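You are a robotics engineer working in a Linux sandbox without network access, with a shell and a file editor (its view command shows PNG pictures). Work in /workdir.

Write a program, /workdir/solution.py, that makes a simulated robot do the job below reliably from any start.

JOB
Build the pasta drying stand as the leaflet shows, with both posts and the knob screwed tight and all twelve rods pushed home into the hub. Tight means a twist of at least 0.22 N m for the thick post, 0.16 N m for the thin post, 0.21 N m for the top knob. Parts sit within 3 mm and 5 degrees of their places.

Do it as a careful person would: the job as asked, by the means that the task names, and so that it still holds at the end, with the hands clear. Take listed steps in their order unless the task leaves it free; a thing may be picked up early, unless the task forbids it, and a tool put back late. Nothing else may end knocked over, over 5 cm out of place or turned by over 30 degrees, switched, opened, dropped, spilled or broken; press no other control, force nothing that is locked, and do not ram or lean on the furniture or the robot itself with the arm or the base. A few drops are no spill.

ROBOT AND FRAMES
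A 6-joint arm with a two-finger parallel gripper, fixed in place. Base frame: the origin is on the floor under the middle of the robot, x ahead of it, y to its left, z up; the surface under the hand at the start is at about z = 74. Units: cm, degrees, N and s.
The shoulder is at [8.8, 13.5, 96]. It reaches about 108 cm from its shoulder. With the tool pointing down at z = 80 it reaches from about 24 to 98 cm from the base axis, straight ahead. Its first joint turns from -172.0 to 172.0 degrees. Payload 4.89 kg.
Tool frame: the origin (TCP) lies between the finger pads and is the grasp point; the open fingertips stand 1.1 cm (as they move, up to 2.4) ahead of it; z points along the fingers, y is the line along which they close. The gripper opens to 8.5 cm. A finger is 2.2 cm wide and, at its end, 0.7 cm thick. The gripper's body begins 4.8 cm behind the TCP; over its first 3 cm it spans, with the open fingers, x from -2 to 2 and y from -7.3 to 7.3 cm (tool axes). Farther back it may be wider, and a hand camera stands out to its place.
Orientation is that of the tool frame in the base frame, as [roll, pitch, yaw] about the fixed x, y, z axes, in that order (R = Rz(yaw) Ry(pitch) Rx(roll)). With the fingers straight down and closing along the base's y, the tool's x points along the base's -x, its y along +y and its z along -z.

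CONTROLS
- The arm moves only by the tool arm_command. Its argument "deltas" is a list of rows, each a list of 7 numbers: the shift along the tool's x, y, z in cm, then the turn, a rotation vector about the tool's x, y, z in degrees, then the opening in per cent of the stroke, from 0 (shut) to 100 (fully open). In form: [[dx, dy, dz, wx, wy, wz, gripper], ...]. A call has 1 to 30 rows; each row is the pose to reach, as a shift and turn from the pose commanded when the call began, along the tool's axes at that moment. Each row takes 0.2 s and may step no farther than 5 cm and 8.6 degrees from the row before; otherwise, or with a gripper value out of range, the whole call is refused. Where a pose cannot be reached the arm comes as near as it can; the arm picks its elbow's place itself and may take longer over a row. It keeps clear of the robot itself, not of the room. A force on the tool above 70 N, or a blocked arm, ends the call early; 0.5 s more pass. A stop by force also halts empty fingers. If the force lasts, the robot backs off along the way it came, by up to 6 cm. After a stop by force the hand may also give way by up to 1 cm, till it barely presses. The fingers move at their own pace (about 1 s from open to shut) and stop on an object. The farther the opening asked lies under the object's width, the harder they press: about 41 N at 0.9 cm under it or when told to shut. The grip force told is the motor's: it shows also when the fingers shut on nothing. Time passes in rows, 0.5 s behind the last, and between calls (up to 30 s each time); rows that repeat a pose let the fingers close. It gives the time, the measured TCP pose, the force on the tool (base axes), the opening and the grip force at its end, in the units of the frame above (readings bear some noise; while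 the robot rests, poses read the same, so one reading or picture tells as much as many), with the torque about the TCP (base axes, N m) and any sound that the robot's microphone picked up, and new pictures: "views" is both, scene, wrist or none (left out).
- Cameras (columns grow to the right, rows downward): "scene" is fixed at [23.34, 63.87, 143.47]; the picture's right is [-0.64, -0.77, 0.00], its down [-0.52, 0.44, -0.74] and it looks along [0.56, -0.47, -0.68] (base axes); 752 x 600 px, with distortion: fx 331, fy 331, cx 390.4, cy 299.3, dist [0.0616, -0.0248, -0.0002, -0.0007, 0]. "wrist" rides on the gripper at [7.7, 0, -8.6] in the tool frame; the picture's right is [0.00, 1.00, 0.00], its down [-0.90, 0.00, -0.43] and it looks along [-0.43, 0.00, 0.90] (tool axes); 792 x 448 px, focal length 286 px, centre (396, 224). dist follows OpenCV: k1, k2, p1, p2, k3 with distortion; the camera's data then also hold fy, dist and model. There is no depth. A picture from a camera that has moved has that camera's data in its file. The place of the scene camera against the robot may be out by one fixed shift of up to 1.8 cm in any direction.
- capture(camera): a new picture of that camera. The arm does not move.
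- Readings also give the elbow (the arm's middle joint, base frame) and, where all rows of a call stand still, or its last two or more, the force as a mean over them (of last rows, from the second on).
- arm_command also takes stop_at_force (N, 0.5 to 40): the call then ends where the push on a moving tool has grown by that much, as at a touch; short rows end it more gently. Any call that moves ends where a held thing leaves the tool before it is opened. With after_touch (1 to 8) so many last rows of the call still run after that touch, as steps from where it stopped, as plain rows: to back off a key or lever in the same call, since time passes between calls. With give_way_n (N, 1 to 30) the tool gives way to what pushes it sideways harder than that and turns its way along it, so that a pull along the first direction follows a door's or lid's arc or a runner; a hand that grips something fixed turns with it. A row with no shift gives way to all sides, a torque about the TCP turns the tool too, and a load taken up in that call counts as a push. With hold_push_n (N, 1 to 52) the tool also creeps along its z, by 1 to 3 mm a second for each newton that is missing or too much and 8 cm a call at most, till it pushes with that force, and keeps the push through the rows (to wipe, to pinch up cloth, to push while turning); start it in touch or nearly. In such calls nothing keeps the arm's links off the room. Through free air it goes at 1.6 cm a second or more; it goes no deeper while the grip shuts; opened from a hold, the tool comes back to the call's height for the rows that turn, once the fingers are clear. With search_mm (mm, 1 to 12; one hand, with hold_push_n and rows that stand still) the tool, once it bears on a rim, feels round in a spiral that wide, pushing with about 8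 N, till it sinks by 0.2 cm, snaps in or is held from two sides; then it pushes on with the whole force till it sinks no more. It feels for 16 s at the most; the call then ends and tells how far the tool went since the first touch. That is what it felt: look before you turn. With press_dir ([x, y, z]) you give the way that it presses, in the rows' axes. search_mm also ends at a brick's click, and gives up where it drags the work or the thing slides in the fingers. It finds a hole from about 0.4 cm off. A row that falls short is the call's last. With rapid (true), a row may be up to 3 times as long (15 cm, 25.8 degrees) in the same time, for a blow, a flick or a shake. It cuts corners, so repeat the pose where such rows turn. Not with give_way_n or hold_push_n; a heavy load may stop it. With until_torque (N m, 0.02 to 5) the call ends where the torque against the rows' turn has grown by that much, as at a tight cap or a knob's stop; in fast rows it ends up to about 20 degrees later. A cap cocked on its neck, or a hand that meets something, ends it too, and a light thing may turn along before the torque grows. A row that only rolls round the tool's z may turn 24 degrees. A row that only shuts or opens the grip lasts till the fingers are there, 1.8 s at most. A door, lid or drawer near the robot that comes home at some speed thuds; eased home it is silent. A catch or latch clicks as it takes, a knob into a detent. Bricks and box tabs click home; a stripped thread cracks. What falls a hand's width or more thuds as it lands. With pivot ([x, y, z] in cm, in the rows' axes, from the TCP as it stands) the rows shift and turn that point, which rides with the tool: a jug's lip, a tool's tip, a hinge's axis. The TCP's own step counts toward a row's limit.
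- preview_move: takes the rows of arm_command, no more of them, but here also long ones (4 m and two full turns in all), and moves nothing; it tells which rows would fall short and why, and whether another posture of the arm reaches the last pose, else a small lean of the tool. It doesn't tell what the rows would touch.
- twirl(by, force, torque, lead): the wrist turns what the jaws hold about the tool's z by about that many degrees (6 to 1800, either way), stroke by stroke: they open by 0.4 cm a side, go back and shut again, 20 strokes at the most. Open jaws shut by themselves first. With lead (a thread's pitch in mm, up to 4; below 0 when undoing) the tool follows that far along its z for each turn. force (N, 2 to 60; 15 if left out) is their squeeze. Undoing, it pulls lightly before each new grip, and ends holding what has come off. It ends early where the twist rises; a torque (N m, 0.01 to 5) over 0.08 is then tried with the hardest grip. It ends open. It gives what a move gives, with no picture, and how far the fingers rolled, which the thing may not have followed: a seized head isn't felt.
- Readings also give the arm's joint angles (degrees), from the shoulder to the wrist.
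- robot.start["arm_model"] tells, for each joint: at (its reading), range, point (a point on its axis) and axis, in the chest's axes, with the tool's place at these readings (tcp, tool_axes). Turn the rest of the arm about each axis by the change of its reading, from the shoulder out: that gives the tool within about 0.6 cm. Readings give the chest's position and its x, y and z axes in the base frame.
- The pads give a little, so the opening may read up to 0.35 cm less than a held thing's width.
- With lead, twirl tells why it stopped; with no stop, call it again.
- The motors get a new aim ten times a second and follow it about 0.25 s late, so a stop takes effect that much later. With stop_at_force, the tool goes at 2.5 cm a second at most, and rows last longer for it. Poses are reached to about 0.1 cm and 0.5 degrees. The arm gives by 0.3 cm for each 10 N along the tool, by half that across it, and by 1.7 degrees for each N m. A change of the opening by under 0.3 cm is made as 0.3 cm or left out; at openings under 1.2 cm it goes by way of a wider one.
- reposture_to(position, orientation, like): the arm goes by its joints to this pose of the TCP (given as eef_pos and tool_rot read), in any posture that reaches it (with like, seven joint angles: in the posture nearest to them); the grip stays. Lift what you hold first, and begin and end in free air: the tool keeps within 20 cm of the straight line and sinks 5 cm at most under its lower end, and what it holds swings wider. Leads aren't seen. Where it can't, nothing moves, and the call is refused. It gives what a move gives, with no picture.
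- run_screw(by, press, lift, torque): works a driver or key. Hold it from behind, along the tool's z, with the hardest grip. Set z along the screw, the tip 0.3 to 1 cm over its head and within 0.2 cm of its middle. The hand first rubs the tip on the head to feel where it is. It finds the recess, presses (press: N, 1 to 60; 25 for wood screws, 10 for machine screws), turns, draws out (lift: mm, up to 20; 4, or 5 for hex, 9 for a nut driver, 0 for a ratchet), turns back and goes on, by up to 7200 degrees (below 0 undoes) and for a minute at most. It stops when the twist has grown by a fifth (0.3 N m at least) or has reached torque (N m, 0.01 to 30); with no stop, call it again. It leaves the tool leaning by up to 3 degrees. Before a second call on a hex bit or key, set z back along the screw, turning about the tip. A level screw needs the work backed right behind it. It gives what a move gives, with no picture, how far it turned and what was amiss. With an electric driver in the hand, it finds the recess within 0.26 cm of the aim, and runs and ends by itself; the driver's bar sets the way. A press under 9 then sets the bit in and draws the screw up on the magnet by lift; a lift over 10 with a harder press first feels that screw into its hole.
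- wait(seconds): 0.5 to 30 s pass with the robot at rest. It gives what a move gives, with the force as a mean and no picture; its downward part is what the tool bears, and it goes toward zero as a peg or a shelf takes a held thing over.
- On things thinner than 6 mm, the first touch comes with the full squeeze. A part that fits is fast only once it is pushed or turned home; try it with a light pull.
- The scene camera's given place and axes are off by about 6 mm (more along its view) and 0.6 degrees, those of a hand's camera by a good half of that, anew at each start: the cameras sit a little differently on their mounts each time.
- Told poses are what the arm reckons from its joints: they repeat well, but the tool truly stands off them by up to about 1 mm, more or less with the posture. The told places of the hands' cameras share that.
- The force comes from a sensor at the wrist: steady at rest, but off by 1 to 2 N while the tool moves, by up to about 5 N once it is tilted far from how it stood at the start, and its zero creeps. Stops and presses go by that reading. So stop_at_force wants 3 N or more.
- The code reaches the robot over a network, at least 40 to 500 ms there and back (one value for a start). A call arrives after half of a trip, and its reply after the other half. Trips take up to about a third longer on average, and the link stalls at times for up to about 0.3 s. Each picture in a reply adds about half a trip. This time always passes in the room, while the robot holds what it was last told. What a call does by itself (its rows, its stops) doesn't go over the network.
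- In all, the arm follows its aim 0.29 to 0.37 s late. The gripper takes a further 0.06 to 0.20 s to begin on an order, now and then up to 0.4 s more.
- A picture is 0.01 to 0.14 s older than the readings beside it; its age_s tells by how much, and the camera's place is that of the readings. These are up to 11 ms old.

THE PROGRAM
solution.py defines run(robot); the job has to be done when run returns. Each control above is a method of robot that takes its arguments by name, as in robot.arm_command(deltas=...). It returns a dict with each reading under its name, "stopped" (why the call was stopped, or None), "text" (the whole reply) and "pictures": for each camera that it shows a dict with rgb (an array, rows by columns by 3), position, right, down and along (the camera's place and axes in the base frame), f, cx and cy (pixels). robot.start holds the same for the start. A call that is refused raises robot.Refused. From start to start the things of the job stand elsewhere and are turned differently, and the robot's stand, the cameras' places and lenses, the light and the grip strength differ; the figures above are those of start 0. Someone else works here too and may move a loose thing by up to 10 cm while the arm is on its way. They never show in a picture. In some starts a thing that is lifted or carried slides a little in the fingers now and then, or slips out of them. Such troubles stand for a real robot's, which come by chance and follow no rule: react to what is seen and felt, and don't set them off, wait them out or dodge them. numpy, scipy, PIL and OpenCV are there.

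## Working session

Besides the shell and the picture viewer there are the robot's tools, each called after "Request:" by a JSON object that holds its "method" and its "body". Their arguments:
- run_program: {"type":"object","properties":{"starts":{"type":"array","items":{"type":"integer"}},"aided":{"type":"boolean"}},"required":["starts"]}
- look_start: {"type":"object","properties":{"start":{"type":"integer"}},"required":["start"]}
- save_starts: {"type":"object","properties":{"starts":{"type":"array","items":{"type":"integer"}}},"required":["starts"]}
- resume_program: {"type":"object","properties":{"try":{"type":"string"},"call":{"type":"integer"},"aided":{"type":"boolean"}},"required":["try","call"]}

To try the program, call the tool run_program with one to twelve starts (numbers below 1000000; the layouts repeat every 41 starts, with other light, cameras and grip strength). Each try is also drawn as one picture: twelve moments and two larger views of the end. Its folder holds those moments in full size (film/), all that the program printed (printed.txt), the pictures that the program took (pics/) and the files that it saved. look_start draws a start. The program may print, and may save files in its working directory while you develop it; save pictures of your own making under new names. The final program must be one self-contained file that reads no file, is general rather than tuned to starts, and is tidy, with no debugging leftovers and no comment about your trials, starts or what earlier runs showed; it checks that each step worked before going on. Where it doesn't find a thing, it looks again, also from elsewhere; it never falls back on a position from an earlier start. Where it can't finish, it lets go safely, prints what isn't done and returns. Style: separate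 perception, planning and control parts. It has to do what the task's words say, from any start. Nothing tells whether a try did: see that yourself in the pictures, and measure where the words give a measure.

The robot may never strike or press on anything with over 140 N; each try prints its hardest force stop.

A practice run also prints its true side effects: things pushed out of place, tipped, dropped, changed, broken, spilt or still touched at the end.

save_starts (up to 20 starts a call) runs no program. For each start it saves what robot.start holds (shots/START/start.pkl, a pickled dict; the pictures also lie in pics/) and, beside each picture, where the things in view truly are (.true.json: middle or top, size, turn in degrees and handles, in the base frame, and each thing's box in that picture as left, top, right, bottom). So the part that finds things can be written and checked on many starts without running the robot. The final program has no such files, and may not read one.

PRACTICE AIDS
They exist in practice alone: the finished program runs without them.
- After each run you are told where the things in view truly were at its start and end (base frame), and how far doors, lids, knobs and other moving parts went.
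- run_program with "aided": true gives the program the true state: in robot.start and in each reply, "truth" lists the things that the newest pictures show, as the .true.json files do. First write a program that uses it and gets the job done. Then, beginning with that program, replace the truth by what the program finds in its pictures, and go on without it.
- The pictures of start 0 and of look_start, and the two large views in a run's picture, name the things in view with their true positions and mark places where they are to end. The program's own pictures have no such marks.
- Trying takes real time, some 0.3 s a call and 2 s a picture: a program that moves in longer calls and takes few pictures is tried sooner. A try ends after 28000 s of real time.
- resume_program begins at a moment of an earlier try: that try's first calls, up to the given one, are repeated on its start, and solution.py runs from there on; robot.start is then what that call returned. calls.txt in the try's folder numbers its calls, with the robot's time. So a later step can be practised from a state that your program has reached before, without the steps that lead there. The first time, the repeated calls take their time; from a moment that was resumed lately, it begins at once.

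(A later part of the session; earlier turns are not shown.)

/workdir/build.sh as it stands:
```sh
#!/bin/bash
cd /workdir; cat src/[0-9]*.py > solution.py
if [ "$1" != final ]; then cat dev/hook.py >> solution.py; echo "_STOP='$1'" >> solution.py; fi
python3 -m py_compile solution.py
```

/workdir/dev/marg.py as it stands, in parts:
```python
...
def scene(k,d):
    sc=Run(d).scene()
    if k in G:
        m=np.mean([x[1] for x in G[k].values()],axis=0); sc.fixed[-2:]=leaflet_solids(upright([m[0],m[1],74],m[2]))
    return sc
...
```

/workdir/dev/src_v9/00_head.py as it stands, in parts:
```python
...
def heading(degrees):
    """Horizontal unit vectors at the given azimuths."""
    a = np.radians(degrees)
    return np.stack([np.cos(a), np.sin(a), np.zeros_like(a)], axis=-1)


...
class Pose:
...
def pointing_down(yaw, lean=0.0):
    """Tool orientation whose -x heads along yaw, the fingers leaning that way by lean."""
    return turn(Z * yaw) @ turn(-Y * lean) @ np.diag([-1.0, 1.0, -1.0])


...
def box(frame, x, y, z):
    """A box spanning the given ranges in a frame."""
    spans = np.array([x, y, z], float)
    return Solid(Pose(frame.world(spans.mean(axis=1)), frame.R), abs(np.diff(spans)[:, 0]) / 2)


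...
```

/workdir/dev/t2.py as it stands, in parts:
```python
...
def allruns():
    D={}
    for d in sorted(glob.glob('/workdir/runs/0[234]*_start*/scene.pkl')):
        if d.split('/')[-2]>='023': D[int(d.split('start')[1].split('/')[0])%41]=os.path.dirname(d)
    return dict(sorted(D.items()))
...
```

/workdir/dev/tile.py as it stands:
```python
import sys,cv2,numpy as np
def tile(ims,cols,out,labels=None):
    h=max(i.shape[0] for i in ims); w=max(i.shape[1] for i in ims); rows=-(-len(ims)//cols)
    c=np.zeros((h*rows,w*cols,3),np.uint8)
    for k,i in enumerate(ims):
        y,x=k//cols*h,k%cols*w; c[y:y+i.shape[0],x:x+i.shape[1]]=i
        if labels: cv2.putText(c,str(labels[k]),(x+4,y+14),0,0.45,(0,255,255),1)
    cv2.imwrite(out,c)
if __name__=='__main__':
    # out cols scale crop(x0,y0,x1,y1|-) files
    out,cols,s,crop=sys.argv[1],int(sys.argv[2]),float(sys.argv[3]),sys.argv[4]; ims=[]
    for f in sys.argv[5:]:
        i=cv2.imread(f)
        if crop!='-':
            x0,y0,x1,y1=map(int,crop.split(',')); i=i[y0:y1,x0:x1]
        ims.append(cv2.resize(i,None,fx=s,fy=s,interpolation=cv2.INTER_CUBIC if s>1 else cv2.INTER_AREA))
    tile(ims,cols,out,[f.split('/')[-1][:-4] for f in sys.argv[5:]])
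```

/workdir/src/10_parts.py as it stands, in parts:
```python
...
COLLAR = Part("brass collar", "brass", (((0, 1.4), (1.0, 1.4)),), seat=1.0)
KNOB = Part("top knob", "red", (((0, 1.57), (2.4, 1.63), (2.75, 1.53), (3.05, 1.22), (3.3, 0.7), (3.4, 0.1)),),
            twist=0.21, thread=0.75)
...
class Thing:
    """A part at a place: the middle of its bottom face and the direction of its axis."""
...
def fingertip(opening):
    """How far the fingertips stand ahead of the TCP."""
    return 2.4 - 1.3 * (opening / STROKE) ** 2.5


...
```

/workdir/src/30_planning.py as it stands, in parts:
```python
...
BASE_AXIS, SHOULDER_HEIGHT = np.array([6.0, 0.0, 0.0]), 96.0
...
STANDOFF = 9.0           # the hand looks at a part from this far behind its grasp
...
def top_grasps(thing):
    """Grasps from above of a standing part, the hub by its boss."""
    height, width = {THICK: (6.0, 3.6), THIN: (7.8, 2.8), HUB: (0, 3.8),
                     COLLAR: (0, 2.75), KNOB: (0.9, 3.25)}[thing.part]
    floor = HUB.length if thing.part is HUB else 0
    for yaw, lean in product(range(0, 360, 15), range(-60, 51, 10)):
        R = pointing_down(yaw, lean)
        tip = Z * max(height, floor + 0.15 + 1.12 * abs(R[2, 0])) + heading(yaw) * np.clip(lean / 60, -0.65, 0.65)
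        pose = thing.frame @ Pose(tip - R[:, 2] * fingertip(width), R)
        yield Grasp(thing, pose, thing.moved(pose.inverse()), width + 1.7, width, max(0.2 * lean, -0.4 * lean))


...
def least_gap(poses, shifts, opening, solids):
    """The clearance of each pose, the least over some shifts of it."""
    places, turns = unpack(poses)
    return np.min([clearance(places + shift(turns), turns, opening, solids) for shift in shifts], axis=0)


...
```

```bash
cd /workdir; sed -i 's/range(0, 360, 15), range(-60, 51, 10))/range(0, 360, 15), range(-50, 51, 10))/' src/30_planning.py; cd dev; cat > m39b.py <<'EOF'
from marg import *
def fine(thing,ys,ls):
    height, width = {COLLAR: (0, 2.75), KNOB: (0.9, 3.25)}[thing.part]
    for yaw, lean in product(ys,ls):
        R = pointing_down(yaw, lean)
        tip = Z * max(height, 0.15 + 1.12 * abs(R[2, 0])) + heading(yaw) * np.clip(lean / 60, -0.65, 0.65)
        pose = thing.frame @ Pose(tip - R[:, 2] * fingertip(width), R)
        yield yaw,lean,pose
sc=scene(39,allruns()[39]); sol=[box(sc.table,(-100,100),(-100,100),(-10,0))][:0]
for part in (KNOB,COLLAR):
  for name,ys,ls in (('now',range(0,360,15),range(-50,51,10)),('lean5',range(0,360,15),range(-55,51,5)),('yaw5',range(0,360,5),range(-50,51,10)),('both',range(0,360,5),range(-55,51,5))):
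    out=[]
    for az in (-13.4,-8,-3):
        last=None
        for r in np.arange(104,112,.5):
            O=list(fine(Thing(part,BASE_AXIS+heading(np.array(az))*r+Z*74,Z),ys,[l for l in ls if abs(l)>=40]))
            g=least_gap([o[2] for o in O],[lambda R,by=by:-by*R[...,2] for by in (0,4,STANDOFF)],4.9,sol)
            if g.max()>0.1: last=(float(r),O[g.argmax()][:2])
        out.append(last)
    print(part.name,name,out)
EOF
python3 m39b.py
```

```text
top knob now [(107.0, (90, -50)), (107.0, (90, -50)), (106.5, (105, -50))]
top knob lean5 [(107.5, (90, -55)), (107.5, (90, -55)), (107.0, (105, -55))]
top knob yaw5 [(107.0, (85, -50)), (107.0, (90, -50)), (107.0, (95, -50))]
top knob both [(107.5, (85, -55)), (107.5, (90, -55)), (107.5, (95, -55))]
brass collar now [(107.0, (90, -50)), (107.5, (90, -50)), (106.5, (105, -50))]
brass collar lean5 [(107.5, (90, -55)), (107.5, (90, -55)), (107.0, (105, -55))]
brass collar yaw5 [(107.5, (85, -50)), (107.5, (90, -50)), (107.5, (95, -50))]
brass collar both [(107.5, (85, -55)), (107.5, (90, -55)), (107.5, (95, -55))]
```

```bash
cd /workdir; ./build.sh final; rm -rf dev/src_v10; cp -r src dev/src_v10; diff -r dev/src_v9 src | grep -c '^[<>]'; awk 'length>120' solution.py | wc -l; grep -c -E "_STOP|practice" solution.py; rm -rf runs/051*/pics runs/052*/pics; df -h . | tail -1
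```

```text
71
0
0
/dev/vda        252G  4.9G   77G   6% /
```

Request:
{"method": "run_program", "body": {"starts": [283,252,253,254,255,256,257,258,259,260,261,262]}}

```text
start 283: the program ran to its end; ended at 1029 s after 487 calls; force stops 0; side effects: none; picture: runs/058_start283/film.png
truly, at the start (base frame, cm): marble foot middle [73.0, -15.3, 76.2], turned -59.0 degrees; flour dish middle [109.2, -15.5, 75.2], turned -138.0 degrees; rod hub middle [60.7, -70.8, 75.8], turned 91.0 degrees; brass collar middle [103.2, -28.5, 74.5], turned 4.0 degrees; drying rod middle [99.3, 11.3, 76.1], turned -45.0 degrees; drying rod middle [97.1, 9.1, 76.1], turned -45.0 degrees; drying rod middle [94.8, 6.8, 76.1], turned -45.0 degrees; drying rod middle [92.5, 4.5, 76.1], turned -45.0 degrees; drying rod middle [90.3, 2.3, 76.1], turned -45.0 degrees; drying rod middle [88.0, 0.0, 76.1], turned -45.0 degrees; drying rod middle [44.8, -33.7, 76.1], turned -13.0 degrees; drying rod middle [44.1, -36.8, 76.1], turned -13.0 degrees; drying rod middle [43.3, -40.0, 76.1], turned -13.0 degrees; drying rod middle [42.6, -43.1, 76.1], turned -13.0 degrees; drying rod middle [41.9, -46.2, 76.1], turned -13.0 degrees; drying rod middle [41.1, -49.3, 76.1], turned -13.0 degrees
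truly, at the end (base frame, cm): marble foot middle [72.9, -15.3, 76.2], turned -59.0 degrees; flour dish middle [73.0, -15.3, 77.4], turned -138.0 degrees; rod hub middle [73.0, -15.3, 95.9], turned 123.0 degrees; brass collar middle [73.0, -15.2, 98.2], turned 7.0 degrees; drying rod middle [72.3, -5.2, 95.1], turned -85.0 degrees; drying rod middle [68.5, -24.3, 95.1], turned -117.0 degrees; drying rod middle [83.1, -14.7, 95.1], turned -177.0 degrees; drying rod middle [82.0, -19.9, 95.0], turned -27.0 degrees; drying rod middle [73.5, -25.4, 95.1], turned 93.0 degrees; drying rod middle [78.6, -23.8, 95.1], turned 123.0 degrees; drying rod middle [81.5, -9.8, 95.1], turned -147.0 degrees; drying rod middle [77.7, -6.3, 95.1], turned -118.0 degrees; drying rod middle [67.5, -6.8, 95.1], turned -57.0 degrees; drying rod middle [64.0, -10.7, 95.0], turned -27.0 degrees; drying rod middle [62.9, -15.8, 95.1], turned 3.0 degrees; drying rod middle [64.5, -20.8, 95.1], turned 33.0 degrees
The thick post is tight at 0.43 N m.
The thin post is tight at 0.27 N m.
The top knob is tight at 0.30 N m.

start 252: the program ran to its end; ended at 1079 s after 492 calls; force stops 0; side effects: none; picture: runs/058_start252/film.png
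truly, at the start (base frame, cm): marble foot middle [43.0, -19.8, 76.2], turned -51.0 degrees; flour dish middle [89.7, -12.7, 75.2], turned -45.0 degrees; rod hub middle [33.6, -74.3, 75.8], turned 49.0 degrees; brass collar middle [65.6, -33.3, 74.5], turned -7.0 degrees; drying rod middle [77.5, 9.3, 76.1], turned -79.0 degrees; drying rod middle [74.4, 8.6, 76.1], turned -79.0 degrees; drying rod middle [71.2, 8.0, 76.1], turned -79.0 degrees; drying rod middle [68.1, 7.4, 76.1], turned -79.0 degrees; drying rod middle [65.0, 6.8, 76.1], turned -79.0 degrees; drying rod middle [61.8, 6.2, 76.1], turned -79.0 degrees; drying rod middle [38.1, -40.9, 76.1], turned -41.0 degrees; drying rod middle [36.0, -43.3, 76.1], turned -41.0 degrees; drying rod middle [33.9, -45.7, 76.1], turned -41.0 degrees; drying rod middle [31.8, -48.1, 76.1], turned -41.0 degrees; drying rod middle [29.7, -50.6, 76.1], turned -41.0 degrees; drying rod middle [27.6, -53.0, 76.1], turned -41.0 degrees
truly, at the end (base frame, cm): marble foot middle [42.9, -19.7, 76.2], turned -52.0 degrees; flour dish middle [42.9, -19.8, 77.4], turned -83.0 degrees; rod hub middle [42.9, -19.7, 95.9], turned 60.0 degrees; brass collar middle [42.9, -19.8, 98.2], turned -23.0 degrees; drying rod middle [51.6, -14.6, 95.1], turned -150.0 degrees; drying rod middle [47.9, -10.9, 95.0], turned -119.0 degrees; drying rod middle [53.0, -19.6, 95.1], turned -180.0 degrees; drying rod middle [51.8, -24.6, 95.1], turned 151.0 degrees; drying rod middle [43.0, -29.8, 95.0], turned -90.0 degrees; drying rod middle [34.2, -24.8, 95.1], turned -150.0 degrees; drying rod middle [34.1, -14.7, 95.1], turned -29.0 degrees; drying rod middle [37.8, -11.0, 95.1], turned -60.0 degrees; drying rod middle [32.8, -19.8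, 95.1], turned 1.0 degrees; drying rod middle [42.9, -9.6, 95.1], turned -90.0 degrees; drying rod middle [37.8, -28.4, 95.1], turned 60.0 degrees; drying rod middle [48.1, -28.4, 95.1], turned 121.0 degrees
The thick post is tight at 0.33 N m.
The thin post is tight at 0.24 N m.
The top knob is tight at 0.35 N m.

start 253: the program ran to its end; ended at 1095 s after 464 calls; force stops 0; side effects: none; picture: runs/058_start253/film.png
truly, at the start (base frame, cm): marble foot middle [52.9, -30.5, 76.2], turned 97.0 degrees; flour dish middle [95.6, -19.5, 75.2], turned 114.0 degrees; rod hub middle [53.0, -80.7, 75.8], turned 91.0 degrees; brass collar middle [71.0, -38.9, 74.5], turned -54.0 degrees; drying rod middle [84.2, -3.6, 76.1], turned -80.0 degrees; drying rod middle [81.1, -4.1, 76.1], turned -80.0 degrees; drying rod middle [77.9, -4.7, 76.1], turned -80.0 degrees; drying rod middle [74.8, -5.2, 76.1], turned -80.0 degrees; drying rod middle [71.6, -5.8, 76.1], turned -80.0 degrees; drying rod middle [68.5, -6.4, 76.1], turned -80.0 degrees; drying rod middle [33.3, -45.3, 76.1], turned -23.0 degrees; drying rod middle [32.0, -48.3, 76.1], turned -23.0 degrees; drying rod middle [30.8, -51.2, 76.1], turned -23.0 degrees; drying rod middle [29.5, -54.1, 76.1], turned -23.0 degrees; drying rod middle [28.3, -57.1, 76.1], turned -23.0 degrees; drying rod middle [27.0, -60.0, 76.1], turned -23.0 degrees
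truly, at the end (base frame, cm): marble foot middle [52.8, -30.5, 76.2], turned 96.0 degrees; flour dish middle [52.8, -30.5, 77.4], turned 94.0 degrees; rod hub middle [52.9, -30.4, 95.9], turned 116.0 degrees; brass collar middle [52.8, -30.6, 98.2], turned -61.0 degrees; drying rod middle [62.0, -26.0, 95.1], turned -154.0 degrees; drying rod middle [53.5, -20.4, 95.1], turned -94.0 degrees; drying rod middle [44.5, -24.7, 95.1], turned -34.0 degrees; drying rod middle [42.8, -29.8, 95.0], turned -4.0 degrees; drying rod middle [47.2, -38.8, 95.1], turned -124.0 degrees; drying rod middle [63.0, -31.1, 95.0], turned 177.0 degrees; drying rod middle [61.3, -36.2, 95.1], turned -34.0 degrees; drying rod middle [57.3, -39.5, 95.1], turned 116.0 degrees; drying rod middle [52.2, -40.5, 95.1], turned 86.0 degrees; drying rod middle [43.8, -34.9, 95.1], turned 26.0 degrees; drying rod middle [48.4, -21.3, 95.0], turned -64.0 degrees; drying rod middle [58.6, -22.1, 95.1], turned 56.0 degrees
The thick post is tight at 0.40 N m.
The thin post is tight at 0.30 N m.
The top knob is tight at 0.29 N m.

start 254: the program ran to its end; ended at 1238 s after 476 calls; force stops 0; side effects: none; picture: runs/058_start254/film.png
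truly, at the start (base frame, cm): marble foot middle [54.2, -21.2, 76.2], turned 145.0 degrees; flour dish middle [85.3, -20.5, 75.2], turned -127.0 degrees; rod hub middle [38.8, -79.4, 75.8], turned 171.0 degrees; brass collar middle [69.8, -26.2, 74.5], turned -158.0 degrees; drying rod middle [74.4, 6.9, 76.1], turned -24.0 degrees; drying rod middle [73.1, 3.9, 76.1], turned -24.0 degrees; drying rod middle [71.8, 1.0, 76.1], turned -24.0 degrees; drying rod middle [70.4, -1.9, 76.1], turned -24.0 degrees; drying rod middle [69.1, -4.8, 76.1], turned -24.0 degrees; drying rod middle [67.8, -7.7, 76.1], turned -24.0 degrees; drying rod middle [39.4, -37.8, 76.1], turned -61.0 degrees; drying rod middle [36.6, -39.4, 76.1], turned -61.0 degrees; drying rod middle [33.8, -40.9, 76.1], turned -61.0 degrees; drying rod middle [31.0, -42.4, 76.1], turned -61.0 degrees; drying rod middle [28.2, -44.0, 76.1], turned -61.0 degrees; drying rod middle [25.3, -45.5, 76.1], turned -61.0 degrees
truly, at the end (base frame, cm): marble foot middle [54.1, -21.2, 76.2], turned 145.0 degrees; flour dish middle [54.1, -21.3, 77.4], turned -149.0 degrees; rod hub middle [54.2, -21.2, 95.9], turned -167.0 degrees; brass collar middle [54.2, -21.1, 98.2], turned -166.0 degrees; drying rod middle [51.8, -11.4, 95.1], turned -76.0 degrees; drying rod middle [44.5, -18.2, 95.0], turned -17.0 degrees; drying rod middle [46.8, -28.2, 95.1], turned -136.0 degrees; drying rod middle [51.3, -30.9, 95.1], turned 74.0 degrees; drying rod middle [56.4, -31.1, 95.1], turned -77.0 degrees; drying rod middle [61.0, -28.6, 95.1], turned 133.0 degrees; drying rod middle [63.8, -24.1, 95.1], turned 163.0 degrees; drying rod middle [64.0, -18.8, 95.1], turned -166.0 degrees; drying rod middle [61.5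, -14.2, 95.1], turned -137.0 degrees; drying rod middle [44.3, -23.5, 95.1], turned 14.0 degrees; drying rod middle [47.2, -13.8, 95.1], turned -47.0 degrees; drying rod middle [57.0, -11.5, 95.1], turned -107.0 degrees
Trying again: the top knob is not between the fingers.
The thick post is tight at 0.31 N m.
The thin post is tight at 0.27 N m.
The top knob is tight at 0.30 N m.

start 255: the program ran to its end; ended at 1057 s after 463 calls; force stops 0; side effects: none; picture: runs/058_start255/film.png
truly, at the start (base frame, cm): marble foot middle [55.6, -34.0, 76.2], turned 143.0 degrees; flour dish middle [93.1, -18.7, 75.2], turned -120.0 degrees; rod hub middle [44.5, -71.5, 75.8], turned 88.0 degrees; brass collar middle [85.5, -7.9, 74.5], turned -161.0 degrees; drying rod middle [69.8, 0.8, 76.1], turned -38.0 degrees; drying rod middle [67.8, -1.8, 76.1], turned -38.0 degrees; drying rod middle [65.9, -4.3, 76.1], turned -38.0 degrees; drying rod middle [63.9, -6.8, 76.1], turned -38.0 degrees; drying rod middle [62.0, -9.4, 76.1], turned -38.0 degrees; drying rod middle [60.0, -11.9, 76.1], turned -38.0 degrees; drying rod middle [37.3, -41.5, 76.1], turned -33.0 degrees; drying rod middle [35.5, -44.1, 76.1], turned -33.0 degrees; drying rod middle [33.8, -46.8, 76.1], turned -33.0 degrees; drying rod middle [32.0, -49.5, 76.1], turned -33.0 degrees; drying rod middle [30.3, -52.2, 76.1], turned -33.0 degrees; drying rod middle [28.5, -54.8, 76.1], turned -33.0 degrees
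truly, at the end (base frame, cm): marble foot middle [55.6, -33.9, 76.2], turned 143.0 degrees; flour dish middle [55.6, -34.0, 77.4], turned -149.0 degrees; rod hub middle [55.7, -34.0, 95.9], turned 107.0 degrees; brass collar middle [55.6, -34.0, 98.2], turned 169.0 degrees; drying rod middle [58.0, -24.1, 95.1], turned -103.0 degrees; drying rod middle [52.8, -24.3, 95.1], turned -73.0 degrees; drying rod middle [45.8, -31.7, 95.1], turned -13.0 degrees; drying rod middle [48.7, -41.3, 95.1], turned 47.0 degrees; drying rod middle [53.3, -43.8, 95.1], turned 76.0 degrees; drying rod middle [65.5, -36.3, 95.1], turned 167.0 degrees; drying rod middle [63.1, -40.9, 95.1], turned 137.0 degrees; drying rod middle [58.5, -43.7, 95.1], turned 106.0 degrees; drying rod middle [65.4, -31.1, 95.0], turned -163.0 degrees; drying rod middle [62.7, -26.6, 95.0], turned -133.0 degrees; drying rod middle [46.0, -36.8, 95.1], turned 16.0 degrees; drying rod middle [48.3, -27.0, 95.0], turned -44.0 degrees
The thick post is tight at 0.60 N m.
The thin post is tight at 0.41 N m.
The top knob is tight at 0.29 N m.

start 256: the program ran to its end; ended at 1012 s after 474 calls; force stops 0; side effects: none; picture: runs/058_start256/film.png
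truly, at the start (base frame, cm): marble foot middle [66.6, -33.0, 76.2], turned -160.0 degrees; flour dish middle [102.2, -22.0, 75.2], turned -81.0 degrees; rod hub middle [53.5, -70.6, 75.8], turned 100.0 degrees; brass collar middle [77.9, -53.1, 74.5], turned 103.0 degrees; drying rod middle [86.1, 2.6, 76.1], turned -11.0 degrees; drying rod middle [85.5, -0.6, 76.1], turned -11.0 degrees; drying rod middle [84.9, -3.7, 76.1], turned -11.0 degrees; drying rod middle [84.3, -6.8, 76.1], turned -11.0 degrees; drying rod middle [83.6, -10.0, 76.1], turned -11.0 degrees; drying rod middle [83.0, -13.1, 76.1], turned -11.0 degrees; drying rod middle [47.6, -40.5, 76.1], turned -31.0 degrees; drying rod middle [45.9, -43.2, 76.1], turned -31.0 degrees; drying rod middle [44.2, -45.9, 76.1], turned -31.0 degrees; drying rod middle [42.6, -48.7, 76.1], turned -31.0 degrees; drying rod middle [40.9, -51.4, 76.1], turned -31.0 degrees; drying rod middle [39.3, -54.2, 76.1], turned -31.0 degrees
truly, at the end (base frame, cm): marble foot middle [66.5, -33.0, 76.2], turned -160.0 degrees; flour dish middle [66.5, -32.9, 77.4], turned -101.0 degrees; rod hub middle [66.6, -33.0, 95.9], turned 118.0 degrees; brass collar middle [66.6, -33.0, 98.2], turned 103.0 degrees; drying rod middle [71.9, -24.4, 95.1], turned -122.0 degrees; drying rod middle [67.0, -22.9, 95.1], turned -93.0 degrees; drying rod middle [61.9, -24.0, 95.1], turned -62.0 degrees; drying rod middle [56.5, -32.7, 95.1], turned -2.0 degrees; drying rod middle [61.2, -41.6, 95.1], turned 58.0 degrees; drying rod middle [76.7, -33.4, 95.1], turned 178.0 degrees; drying rod middle [75.2, -38.3, 95.1], turned 149.0 degrees; drying rod middle [71.4, -41.9, 95.1], turned 118.0 degrees; drying rod middle [66.3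, -43.1, 95.1], turned 88.0 degrees; drying rod middle [75.6, -28.3, 95.1], turned -152.0 degrees; drying rod middle [57.6, -37.7, 95.1], turned 28.0 degrees; drying rod middle [58.0, -27.7, 95.1], turned -32.0 degrees
The thick post is tight at 0.36 N m.
The thin post is tight at 0.27 N m.
The top knob is tight at 0.34 N m.

start 257: the program ran to its end; ended at 1084 s after 464 calls; force stops 0; side effects: none; picture: runs/058_start257/film.png
truly, at the start (base frame, cm): marble foot middle [53.5, -43.3, 76.2], turned -115.0 degrees; flour dish middle [100.4, -34.8, 75.2], turned 68.0 degrees; rod hub middle [34.1, -78.0, 75.8], turned -90.0 degrees; brass collar middle [67.0, -24.3, 74.5], turned -57.0 degrees; drying rod middle [86.6, -3.9, 76.1], turned -27.0 degrees; drying rod middle [85.1, -6.7, 76.1], turned -27.0 degrees; drying rod middle [83.7, -9.6, 76.1], turned -27.0 degrees; drying rod middle [82.2, -12.4, 76.1], turned -27.0 degrees; drying rod middle [80.8, -15.3, 76.1], turned -27.0 degrees; drying rod middle [79.3, -18.1, 76.1], turned -27.0 degrees; drying rod middle [33.6, -49.9, 76.1], turned -56.0 degrees; drying rod middle [31.0, -51.6, 76.1], turned -56.0 degrees; drying rod middle [28.3, -53.4, 76.1], turned -56.0 degrees; drying rod middle [25.7, -55.2, 76.1], turned -56.0 degrees; drying rod middle [23.0, -57.0, 76.1], turned -56.0 degrees; drying rod middle [20.4, -58.8, 76.1], turned -56.0 degrees
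truly, at the end (base frame, cm): marble foot middle [53.5, -43.2, 76.2], turned -116.0 degrees; flour dish middle [53.6, -43.3, 77.4], turned 46.0 degrees; rod hub middle [53.5, -43.2, 95.9], turned -75.0 degrees; brass collar middle [53.5, -43.2, 98.2], turned -74.0 degrees; drying rod middle [60.7, -36.0, 95.1], turned -135.0 degrees; drying rod middle [56.1, -33.4, 95.1], turned -105.0 degrees; drying rod middle [51.0, -33.4, 95.1], turned -76.0 degrees; drying rod middle [46.3, -36.0, 95.1], turned -45.0 degrees; drying rod middle [43.7, -40.6, 95.1], turned -15.0 degrees; drying rod middle [46.3, -50.4, 95.1], turned 45.0 degrees; drying rod middle [60.7, -50.3, 95.0], turned 136.0 degrees; drying rod middle [63.3, -45.8, 95.1], turned 165.0 degrees; drying rod middle [56.0, -53.0, 95.1], turned 105.0 degrees; drying rod middle [50.8, -52.9, 95.1], turned 74.0 degrees; drying rod middle [63.3, -40.6, 95.1], turned -165.0 degrees; drying rod middle [43.7, -45.8, 95.1], turned 15.0 degrees
The thick post is tight at 0.47 N m.
The thin post is tight at 0.30 N m.
The top knob is tight at 0.29 N m.

start 258: the program ran to its end; ended at 1114 s after 506 calls; force stops 0; side effects: none; picture: runs/058_start258/film.png
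truly, at the start (base frame, cm): marble foot middle [71.6, -35.4, 76.2], turned -147.0 degrees; flour dish middle [104.8, -20.8, 75.2], turned -54.0 degrees; rod hub middle [56.5, -76.8, 75.8], turned -19.0 degrees; brass collar middle [87.1, -21.7, 74.5], turned 127.0 degrees; drying rod middle [88.1, 2.2, 76.1], turned -37.0 degrees; drying rod middle [86.1, -0.4, 76.1], turned -37.0 degrees; drying rod middle [84.2, -3.0, 76.1], turned -37.0 degrees; drying rod middle [82.3, -5.5, 76.1], turned -37.0 degrees; drying rod middle [80.4, -8.1, 76.1], turned -37.0 degrees; drying rod middle [78.5, -10.7, 76.1], turned -37.0 degrees; drying rod middle [53.7, -44.5, 76.1], turned -78.0 degrees; drying rod middle [50.6, -45.2, 76.1], turned -78.0 degrees; drying rod middle [47.5, -45.8, 76.1], turned -78.0 degrees; drying rod middle [44.3, -46.4, 76.1], turned -78.0 degrees; drying rod middle [41.2, -47.1, 76.1], turned -78.0 degrees; drying rod middle [38.0, -47.7, 76.1], turned -78.0 degrees
truly, at the end (base frame, cm): marble foot middle [71.6, -35.3, 76.2], turned -147.0 degrees; flour dish middle [71.7, -35.3, 77.4], turned -74.0 degrees; rod hub middle [71.6, -35.4, 95.9], turned 3.0 degrees; brass collar middle [71.7, -35.3, 98.2], turned 114.0 degrees; drying rod middle [76.3, -26.4, 95.1], turned -117.0 degrees; drying rod middle [71.1, -25.3, 95.1], turned -87.0 degrees; drying rod middle [62.6, -30.8, 95.1], turned -27.0 degrees; drying rod middle [63.2, -40.9, 95.1], turned 33.0 degrees; drying rod middle [67.1, -44.4, 95.1], turned 63.0 degrees; drying rod middle [72.2, -45.5, 95.1], turned 93.0 degrees; drying rod middle [80.7, -39.9, 95.1], turned 153.0 degrees; drying rod middle [77.1, -43.9, 95.1], turned 123.0 degrees; drying rod middle [81.7, -34.8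, 95.1], turned -177.0 degrees; drying rod middle [80.1, -29.8, 95.1], turned -147.0 degrees; drying rod middle [61.5, -35.9, 95.1], turned 3.0 degrees; drying rod middle [66.1, -26.9, 95.1], turned -57.0 degrees
Trying again: a move was stopped: stopped in row 3: the held thing left the tool; the commanded pose is now the measured one.
The thick post is tight at 0.36 N m.
The thin post is tight at 0.27 N m.
Trying again: the top knob is not between the fingers.
The top knob is tight at 0.33 N m.

start 259: the program ran to its end; ended at 1175 s after 485 calls; force stops 0; side effects: none; picture: runs/058_start259/film.png
truly, at the start (base frame, cm): marble foot middle [55.6, -23.2, 76.2], turned 151.0 degrees; flour dish middle [81.2, -38.9, 75.2], turned 43.0 degrees; rod hub middle [23.8, -74.6, 75.8], turned -35.0 degrees; brass collar middle [53.4, -43.9, 74.5], turned -156.0 degrees; drying rod middle [86.8, -4.3, 76.1], turned -69.0 degrees; drying rod middle [83.8, -5.4, 76.1], turned -69.0 degrees; drying rod middle [80.8, -6.6, 76.1], turned -69.0 degrees; drying rod middle [77.8, -7.7, 76.1], turned -69.0 degrees; drying rod middle [74.8, -8.8, 76.1], turned -69.0 degrees; drying rod middle [71.8, -10.0, 76.1], turned -69.0 degrees; drying rod middle [42.0, -48.6, 76.1], turned -38.0 degrees; drying rod middle [40.1, -51.1, 76.1], turned -38.0 degrees; drying rod middle [38.1, -53.6, 76.1], turned -38.0 degrees; drying rod middle [36.1, -56.1, 76.1], turned -38.0 degrees; drying rod middle [34.1, -58.6, 76.1], turned -38.0 degrees; drying rod middle [32.1, -61.1, 76.1], turned -38.0 degrees
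truly, at the end (base frame, cm): marble foot middle [55.6, -23.3, 76.2], turned 151.0 degrees; flour dish middle [55.7, -23.3, 77.4], turned 45.0 degrees; rod hub middle [55.7, -23.3, 95.9], turned 4.0 degrees; brass collar middle [55.6, -23.3, 98.2], turned -148.0 degrees; drying rod middle [61.3, -31.7, 95.1], turned -56.0 degrees; drying rod middle [51.1, -32.4, 95.0], turned -117.0 degrees; drying rod middle [60.2, -14.3, 95.1], turned -117.0 degrees; drying rod middle [45.6, -23.9, 95.1], turned -177.0 degrees; drying rod middle [50.0, -14.9, 95.0], turned -57.0 degrees; drying rod middle [46.6, -18.8, 95.1], turned -27.0 degrees; drying rod middle [55.0, -13.2, 95.1], turned -87.0 degrees; drying rod middle [47.3, -29.0, 95.1], turned 34.0 degrees; drying rod middle [56.3, -33.4, 95.0], turned 93.0 degrees; drying rod middle [64.1, -17.7, 95.1], turned -146.0 degrees; drying rod middle [65.8, -22.7, 95.1], turned -177.0 degrees; drying rod middle [64.7, -27.8, 95.0], turned -27.0 degrees
The thick post is tight at 0.35 N m.
The thin post is tight at 0.29 N m.
The top knob is tight at 0.36 N m.

start 260: the program ran to its end; ended at 1225 s after 579 calls; force stops 0; side effects: none; picture: runs/058_start260/film.png
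truly, at the start (base frame, cm): marble foot middle [69.0, -24.5, 76.2], turned -36.0 degrees; flour dish middle [99.0, -15.0, 75.2], turned -147.0 degrees; rod hub middle [53.4, -65.9, 75.8], turned 155.0 degrees; brass collar middle [63.8, -5.9, 74.5], turned -61.0 degrees; drying rod middle [86.0, 17.5, 76.1], turned -54.0 degrees; drying rod middle [83.4, 15.7, 76.1], turned -54.0 degrees; drying rod middle [80.8, 13.8, 76.1], turned -54.0 degrees; drying rod middle [78.2, 11.9, 76.1], turned -54.0 degrees; drying rod middle [75.6, 10.0, 76.1], turned -54.0 degrees; drying rod middle [73.0, 8.1, 76.1], turned -54.0 degrees; drying rod middle [45.4, -21.8, 76.1], turned -52.0 degrees; drying rod middle [42.9, -23.8, 76.1], turned -52.0 degrees; drying rod middle [40.4, -25.8, 76.1], turned -52.0 degrees; drying rod middle [37.9, -27.7, 76.1], turned -52.0 degrees; drying rod middle [35.3, -29.7, 76.1], turned -52.0 degrees; drying rod middle [32.8, -31.7, 76.1], turned -52.0 degrees
truly, at the end (base frame, cm): marble foot middle [69.0, -24.5, 76.2], turned -36.0 degrees; flour dish middle [69.1, -24.5, 77.4], turned -173.0 degrees; rod hub middle [69.0, -24.6, 95.9], turned -177.0 degrees; brass collar middle [69.0, -24.6, 98.2], turned -78.0 degrees; drying rod middle [73.6, -15.6, 95.1], turned -117.0 degrees; drying rod middle [68.5, -14.5, 95.1], turned -87.0 degrees; drying rod middle [63.4, -16.2, 95.1], turned -56.0 degrees; drying rod middle [60.0, -20.0, 95.0], turned -27.0 degrees; drying rod middle [60.6, -30.1, 95.1], turned 33.0 degrees; drying rod middle [64.5, -33.6, 95.1], turned 63.0 degrees; drying rod middle [78.1, -29.0, 95.1], turned 154.0 degrees; drying rod middle [74.5, -33.1, 95.1], turned 123.0 degrees; drying rod middle [69.5, -34.7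, 95.1], turned 93.0 degrees; drying rod middle [79.1, -24.0, 95.1], turned -177.0 degrees; drying rod middle [77.5, -19.0, 95.0], turned -147.0 degrees; drying rod middle [58.9, -25.2, 95.1], turned 3.0 degrees
The thick post is tight at 0.43 N m.
The thin post is tight at 0.33 N m.
Trying again: a move was stopped: stopped in row 6: the held thing left the tool; the commanded pose is now the measured one.
Trying again: the top knob did not go over the stud.
Trying again: a move was stopped: stopped in row 11: the held thing left the tool; the commanded pose is now the measured one.
The top knob is tight at 0.37 N m.

start 261: the program ran to its end; ended at 1103 s after 527 calls; force stops 0; side effects: none; picture: runs/058_start261/film.png
truly, at the start (base frame, cm): marble foot middle [53.0, -8.6, 76.2], turned 58.0 degrees; flour dish middle [80.7, -12.1, 75.2], turned -122.0 degrees; rod hub middle [41.9, -65.3, 75.8], turned -35.0 degrees; brass collar middle [45.1, -25.6, 74.5], turned 133.0 degrees; drying rod middle [75.8, 19.4, 76.1], turned -40.0 degrees; drying rod middle [73.8, 16.9, 76.1], turned -40.0 degrees; drying rod middle [71.7, 14.5, 76.1], turned -40.0 degrees; drying rod middle [69.7, 12.0, 76.1], turned -40.0 degrees; drying rod middle [67.6, 9.6, 76.1], turned -40.0 degrees; drying rod middle [65.6, 7.1, 76.1], turned -40.0 degrees; drying rod middle [31.7, -26.0, 76.1], turned -46.0 degrees; drying rod middle [29.4, -28.3, 76.1], turned -46.0 degrees; drying rod middle [27.1, -30.5, 76.1], turned -46.0 degrees; drying rod middle [24.8, -32.7, 76.1], turned -46.0 degrees; drying rod middle [22.5, -35.0, 76.1], turned -46.0 degrees; drying rod middle [20.2, -37.2, 76.1], turned -46.0 degrees
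truly, at the end (base frame, cm): marble foot middle [53.0, -8.6, 76.2], turned 56.0 degrees; flour dish middle [53.0, -8.6, 77.4], turned -126.0 degrees; rod hub middle [52.9, -8.5, 95.9], turned 8.0 degrees; brass collar middle [52.9, -8.6, 98.2], turned 154.0 degrees; drying rod middle [46.7, -0.5, 95.1], turned -53.0 degrees; drying rod middle [56.7, 0.8, 95.1], turned -112.0 degrees; drying rod middle [49.1, -17.9, 95.1], turned 68.0 degrees; drying rod middle [54.3, -18.6, 95.1], turned -82.0 degrees; drying rod middle [62.3, -12.3, 95.1], turned -22.0 degrees; drying rod middle [59.1, -16.6, 95.1], turned 128.0 degrees; drying rod middle [62.9, -7.2, 95.1], turned -172.0 degrees; drying rod middle [60.9, -2.4, 95.1], turned -143.0 degrees; drying rod middle [51.5, 1.5, 95.1], turned -82.0 degrees; drying rod middle [43.5, -4.8, 95.1], turned -22.0 degrees; drying rod middle [42.9, -9.9, 95.1], turned 7.0 degrees; drying rod middle [44.9, -14.7, 95.1], turned 38.0 degrees
Trying again: the flour dish is not between the fingers.
The thick post is tight at 0.38 N m.
The thin post is tight at 0.27 N m.
Trying again: a move was stopped: stopped in row 5: the held thing left the tool; the commanded pose is now the measured one.
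The top knob is tight at 0.30 N m.

start 262: the program ran to its end; ended at 1087 s after 523 calls; force stops 0; side effects: none; picture: runs/058_start262/film.png
truly, at the start (base frame, cm): marble foot middle [68.3, -34.0, 76.2], turned 45.0 degrees; flour dish middle [101.3, -10.7, 75.2], turned -140.0 degrees; rod hub middle [48.6, -71.2, 75.8], turned -120.0 degrees; brass collar middle [71.9, -19.3, 74.5], turned 160.0 degrees; drying rod middle [87.7, 10.3, 76.1], turned -50.0 degrees; drying rod middle [85.3, 8.3, 76.1], turned -50.0 degrees; drying rod middle [82.8, 6.2, 76.1], turned -50.0 degrees; drying rod middle [80.4, 4.1, 76.1], turned -50.0 degrees; drying rod middle [78.0, 2.1, 76.1], turned -50.0 degrees; drying rod middle [75.5, 0.0, 76.1], turned -50.0 degrees; drying rod middle [43.9, -40.7, 76.1], turned -60.0 degrees; drying rod middle [41.2, -42.3, 76.1], turned -60.0 degrees; drying rod middle [38.4, -43.9, 76.1], turned -60.0 degrees; drying rod middle [35.6, -45.6, 76.1], turned -60.0 degrees; drying rod middle [32.9, -47.2, 76.1], turned -60.0 degrees; drying rod middle [30.1, -48.8, 76.1], turned -60.0 degrees
truly, at the end (base frame, cm): marble foot middle [68.3, -34.0, 76.2], turned 44.0 degrees; flour dish middle [68.3, -34.1, 77.4], turned -171.0 degrees; rod hub middle [68.2, -34.0, 95.9], turned -102.0 degrees; brass collar middle [68.4, -34.0, 98.2], turned 146.0 degrees; drying rod middle [70.3, -24.1, 95.0], turned -102.0 degrees; drying rod middle [65.1, -24.4, 95.1], turned -72.0 degrees; drying rod middle [60.7, -27.2, 95.1], turned -42.0 degrees; drying rod middle [58.6, -37.1, 95.1], turned 18.0 degrees; drying rod middle [61.5, -41.5, 95.1], turned 48.0 degrees; drying rod middle [77.9, -30.9, 95.1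], turned -162.0 degrees; drying rod middle [75.6, -40.9, 95.1], turned 137.0 degrees; drying rod middle [78.1, -36.0, 95.1], turned 168.0 degrees; drying rod middle [71.3, -43.6, 95.1], turned 108.0 degrees; drying rod middle [66.1, -43.9, 95.1], turned 78.0 degrees; drying rod middle [75.0, -26.5, 95.1], turned -132.0 degrees; drying rod middle [58.3, -31.9, 95.1], turned -12.0 degrees
The thick post is tight at 0.36 N m.
The thin post is tight at 0.28 N m.
The top knob is tight at 0.24 N m.
```

```bash
cd /workdir; cmp solution.py runs/058_start262/solution.py && echo "solution.py is the tested file"; cat > dev/ends.py <<'EOF'
import glob,cv2,sys
sys.path.insert(0,'/workdir/dev')
from tile import tile
D=sorted(glob.glob(f'/workdir/runs/{sys.argv[1]}_start*'))
tile([cv2.resize(cv2.imread(sorted(glob.glob(d+'/film/11_*'))[0]),(480,300)) for d in D],4,'/workdir/dev/out.png',[d.split('start')[1] for d in D])
EOF
python3 dev/ends.py 058; cat > dev/strip.py <<'EOF'
import glob,cv2,sys
sys.path.insert(0,'/workdir/dev')
from tile import tile
d,lo,hi,out=sys.argv[1],float(sys.argv[2]),float(sys.argv[3]),sys.argv[4]
t={int(l.split()[0]):float(l.split()[1]) for l in open(d+'/calls.txt')}
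sel=[(t.get(int(f.split('/')[-1][:3]),0),f) for f in sorted(glob.glob(d+'/pics/*_wrist.png'))]
sel=[s for s in sel if lo<s[0]<hi]; print(len(sel),[s[0] for s in sel])
tile([cv2.resize(cv2.imread(f),(330,187),interpolation=cv2.INTER_AREA) for _,f in sel[:42]],6,out,[f'{a:.0f}' for a,_ in sel[:42]])
EOF
python3 dev/strip.py runs/058_start260 370 640 dev/o.png
```

```text
solution.py is the tested file
35 [408.8, 410.1, 414.7, 419.2, 420.9, 426.9, 439.6, 444.3, 447.6, 453.1, 458.0, 463.1, 478.5, 496.9, 504.8, 510.3, 512.2, 526.6, 529.9, 535.4, 539.6, 544.9, 548.3, 552.8, 557.3, 580.2, 587.2, 591.3, 594.7, 601.0, 604.1, 607.2, 615.2, 621.2, 626.0]
```

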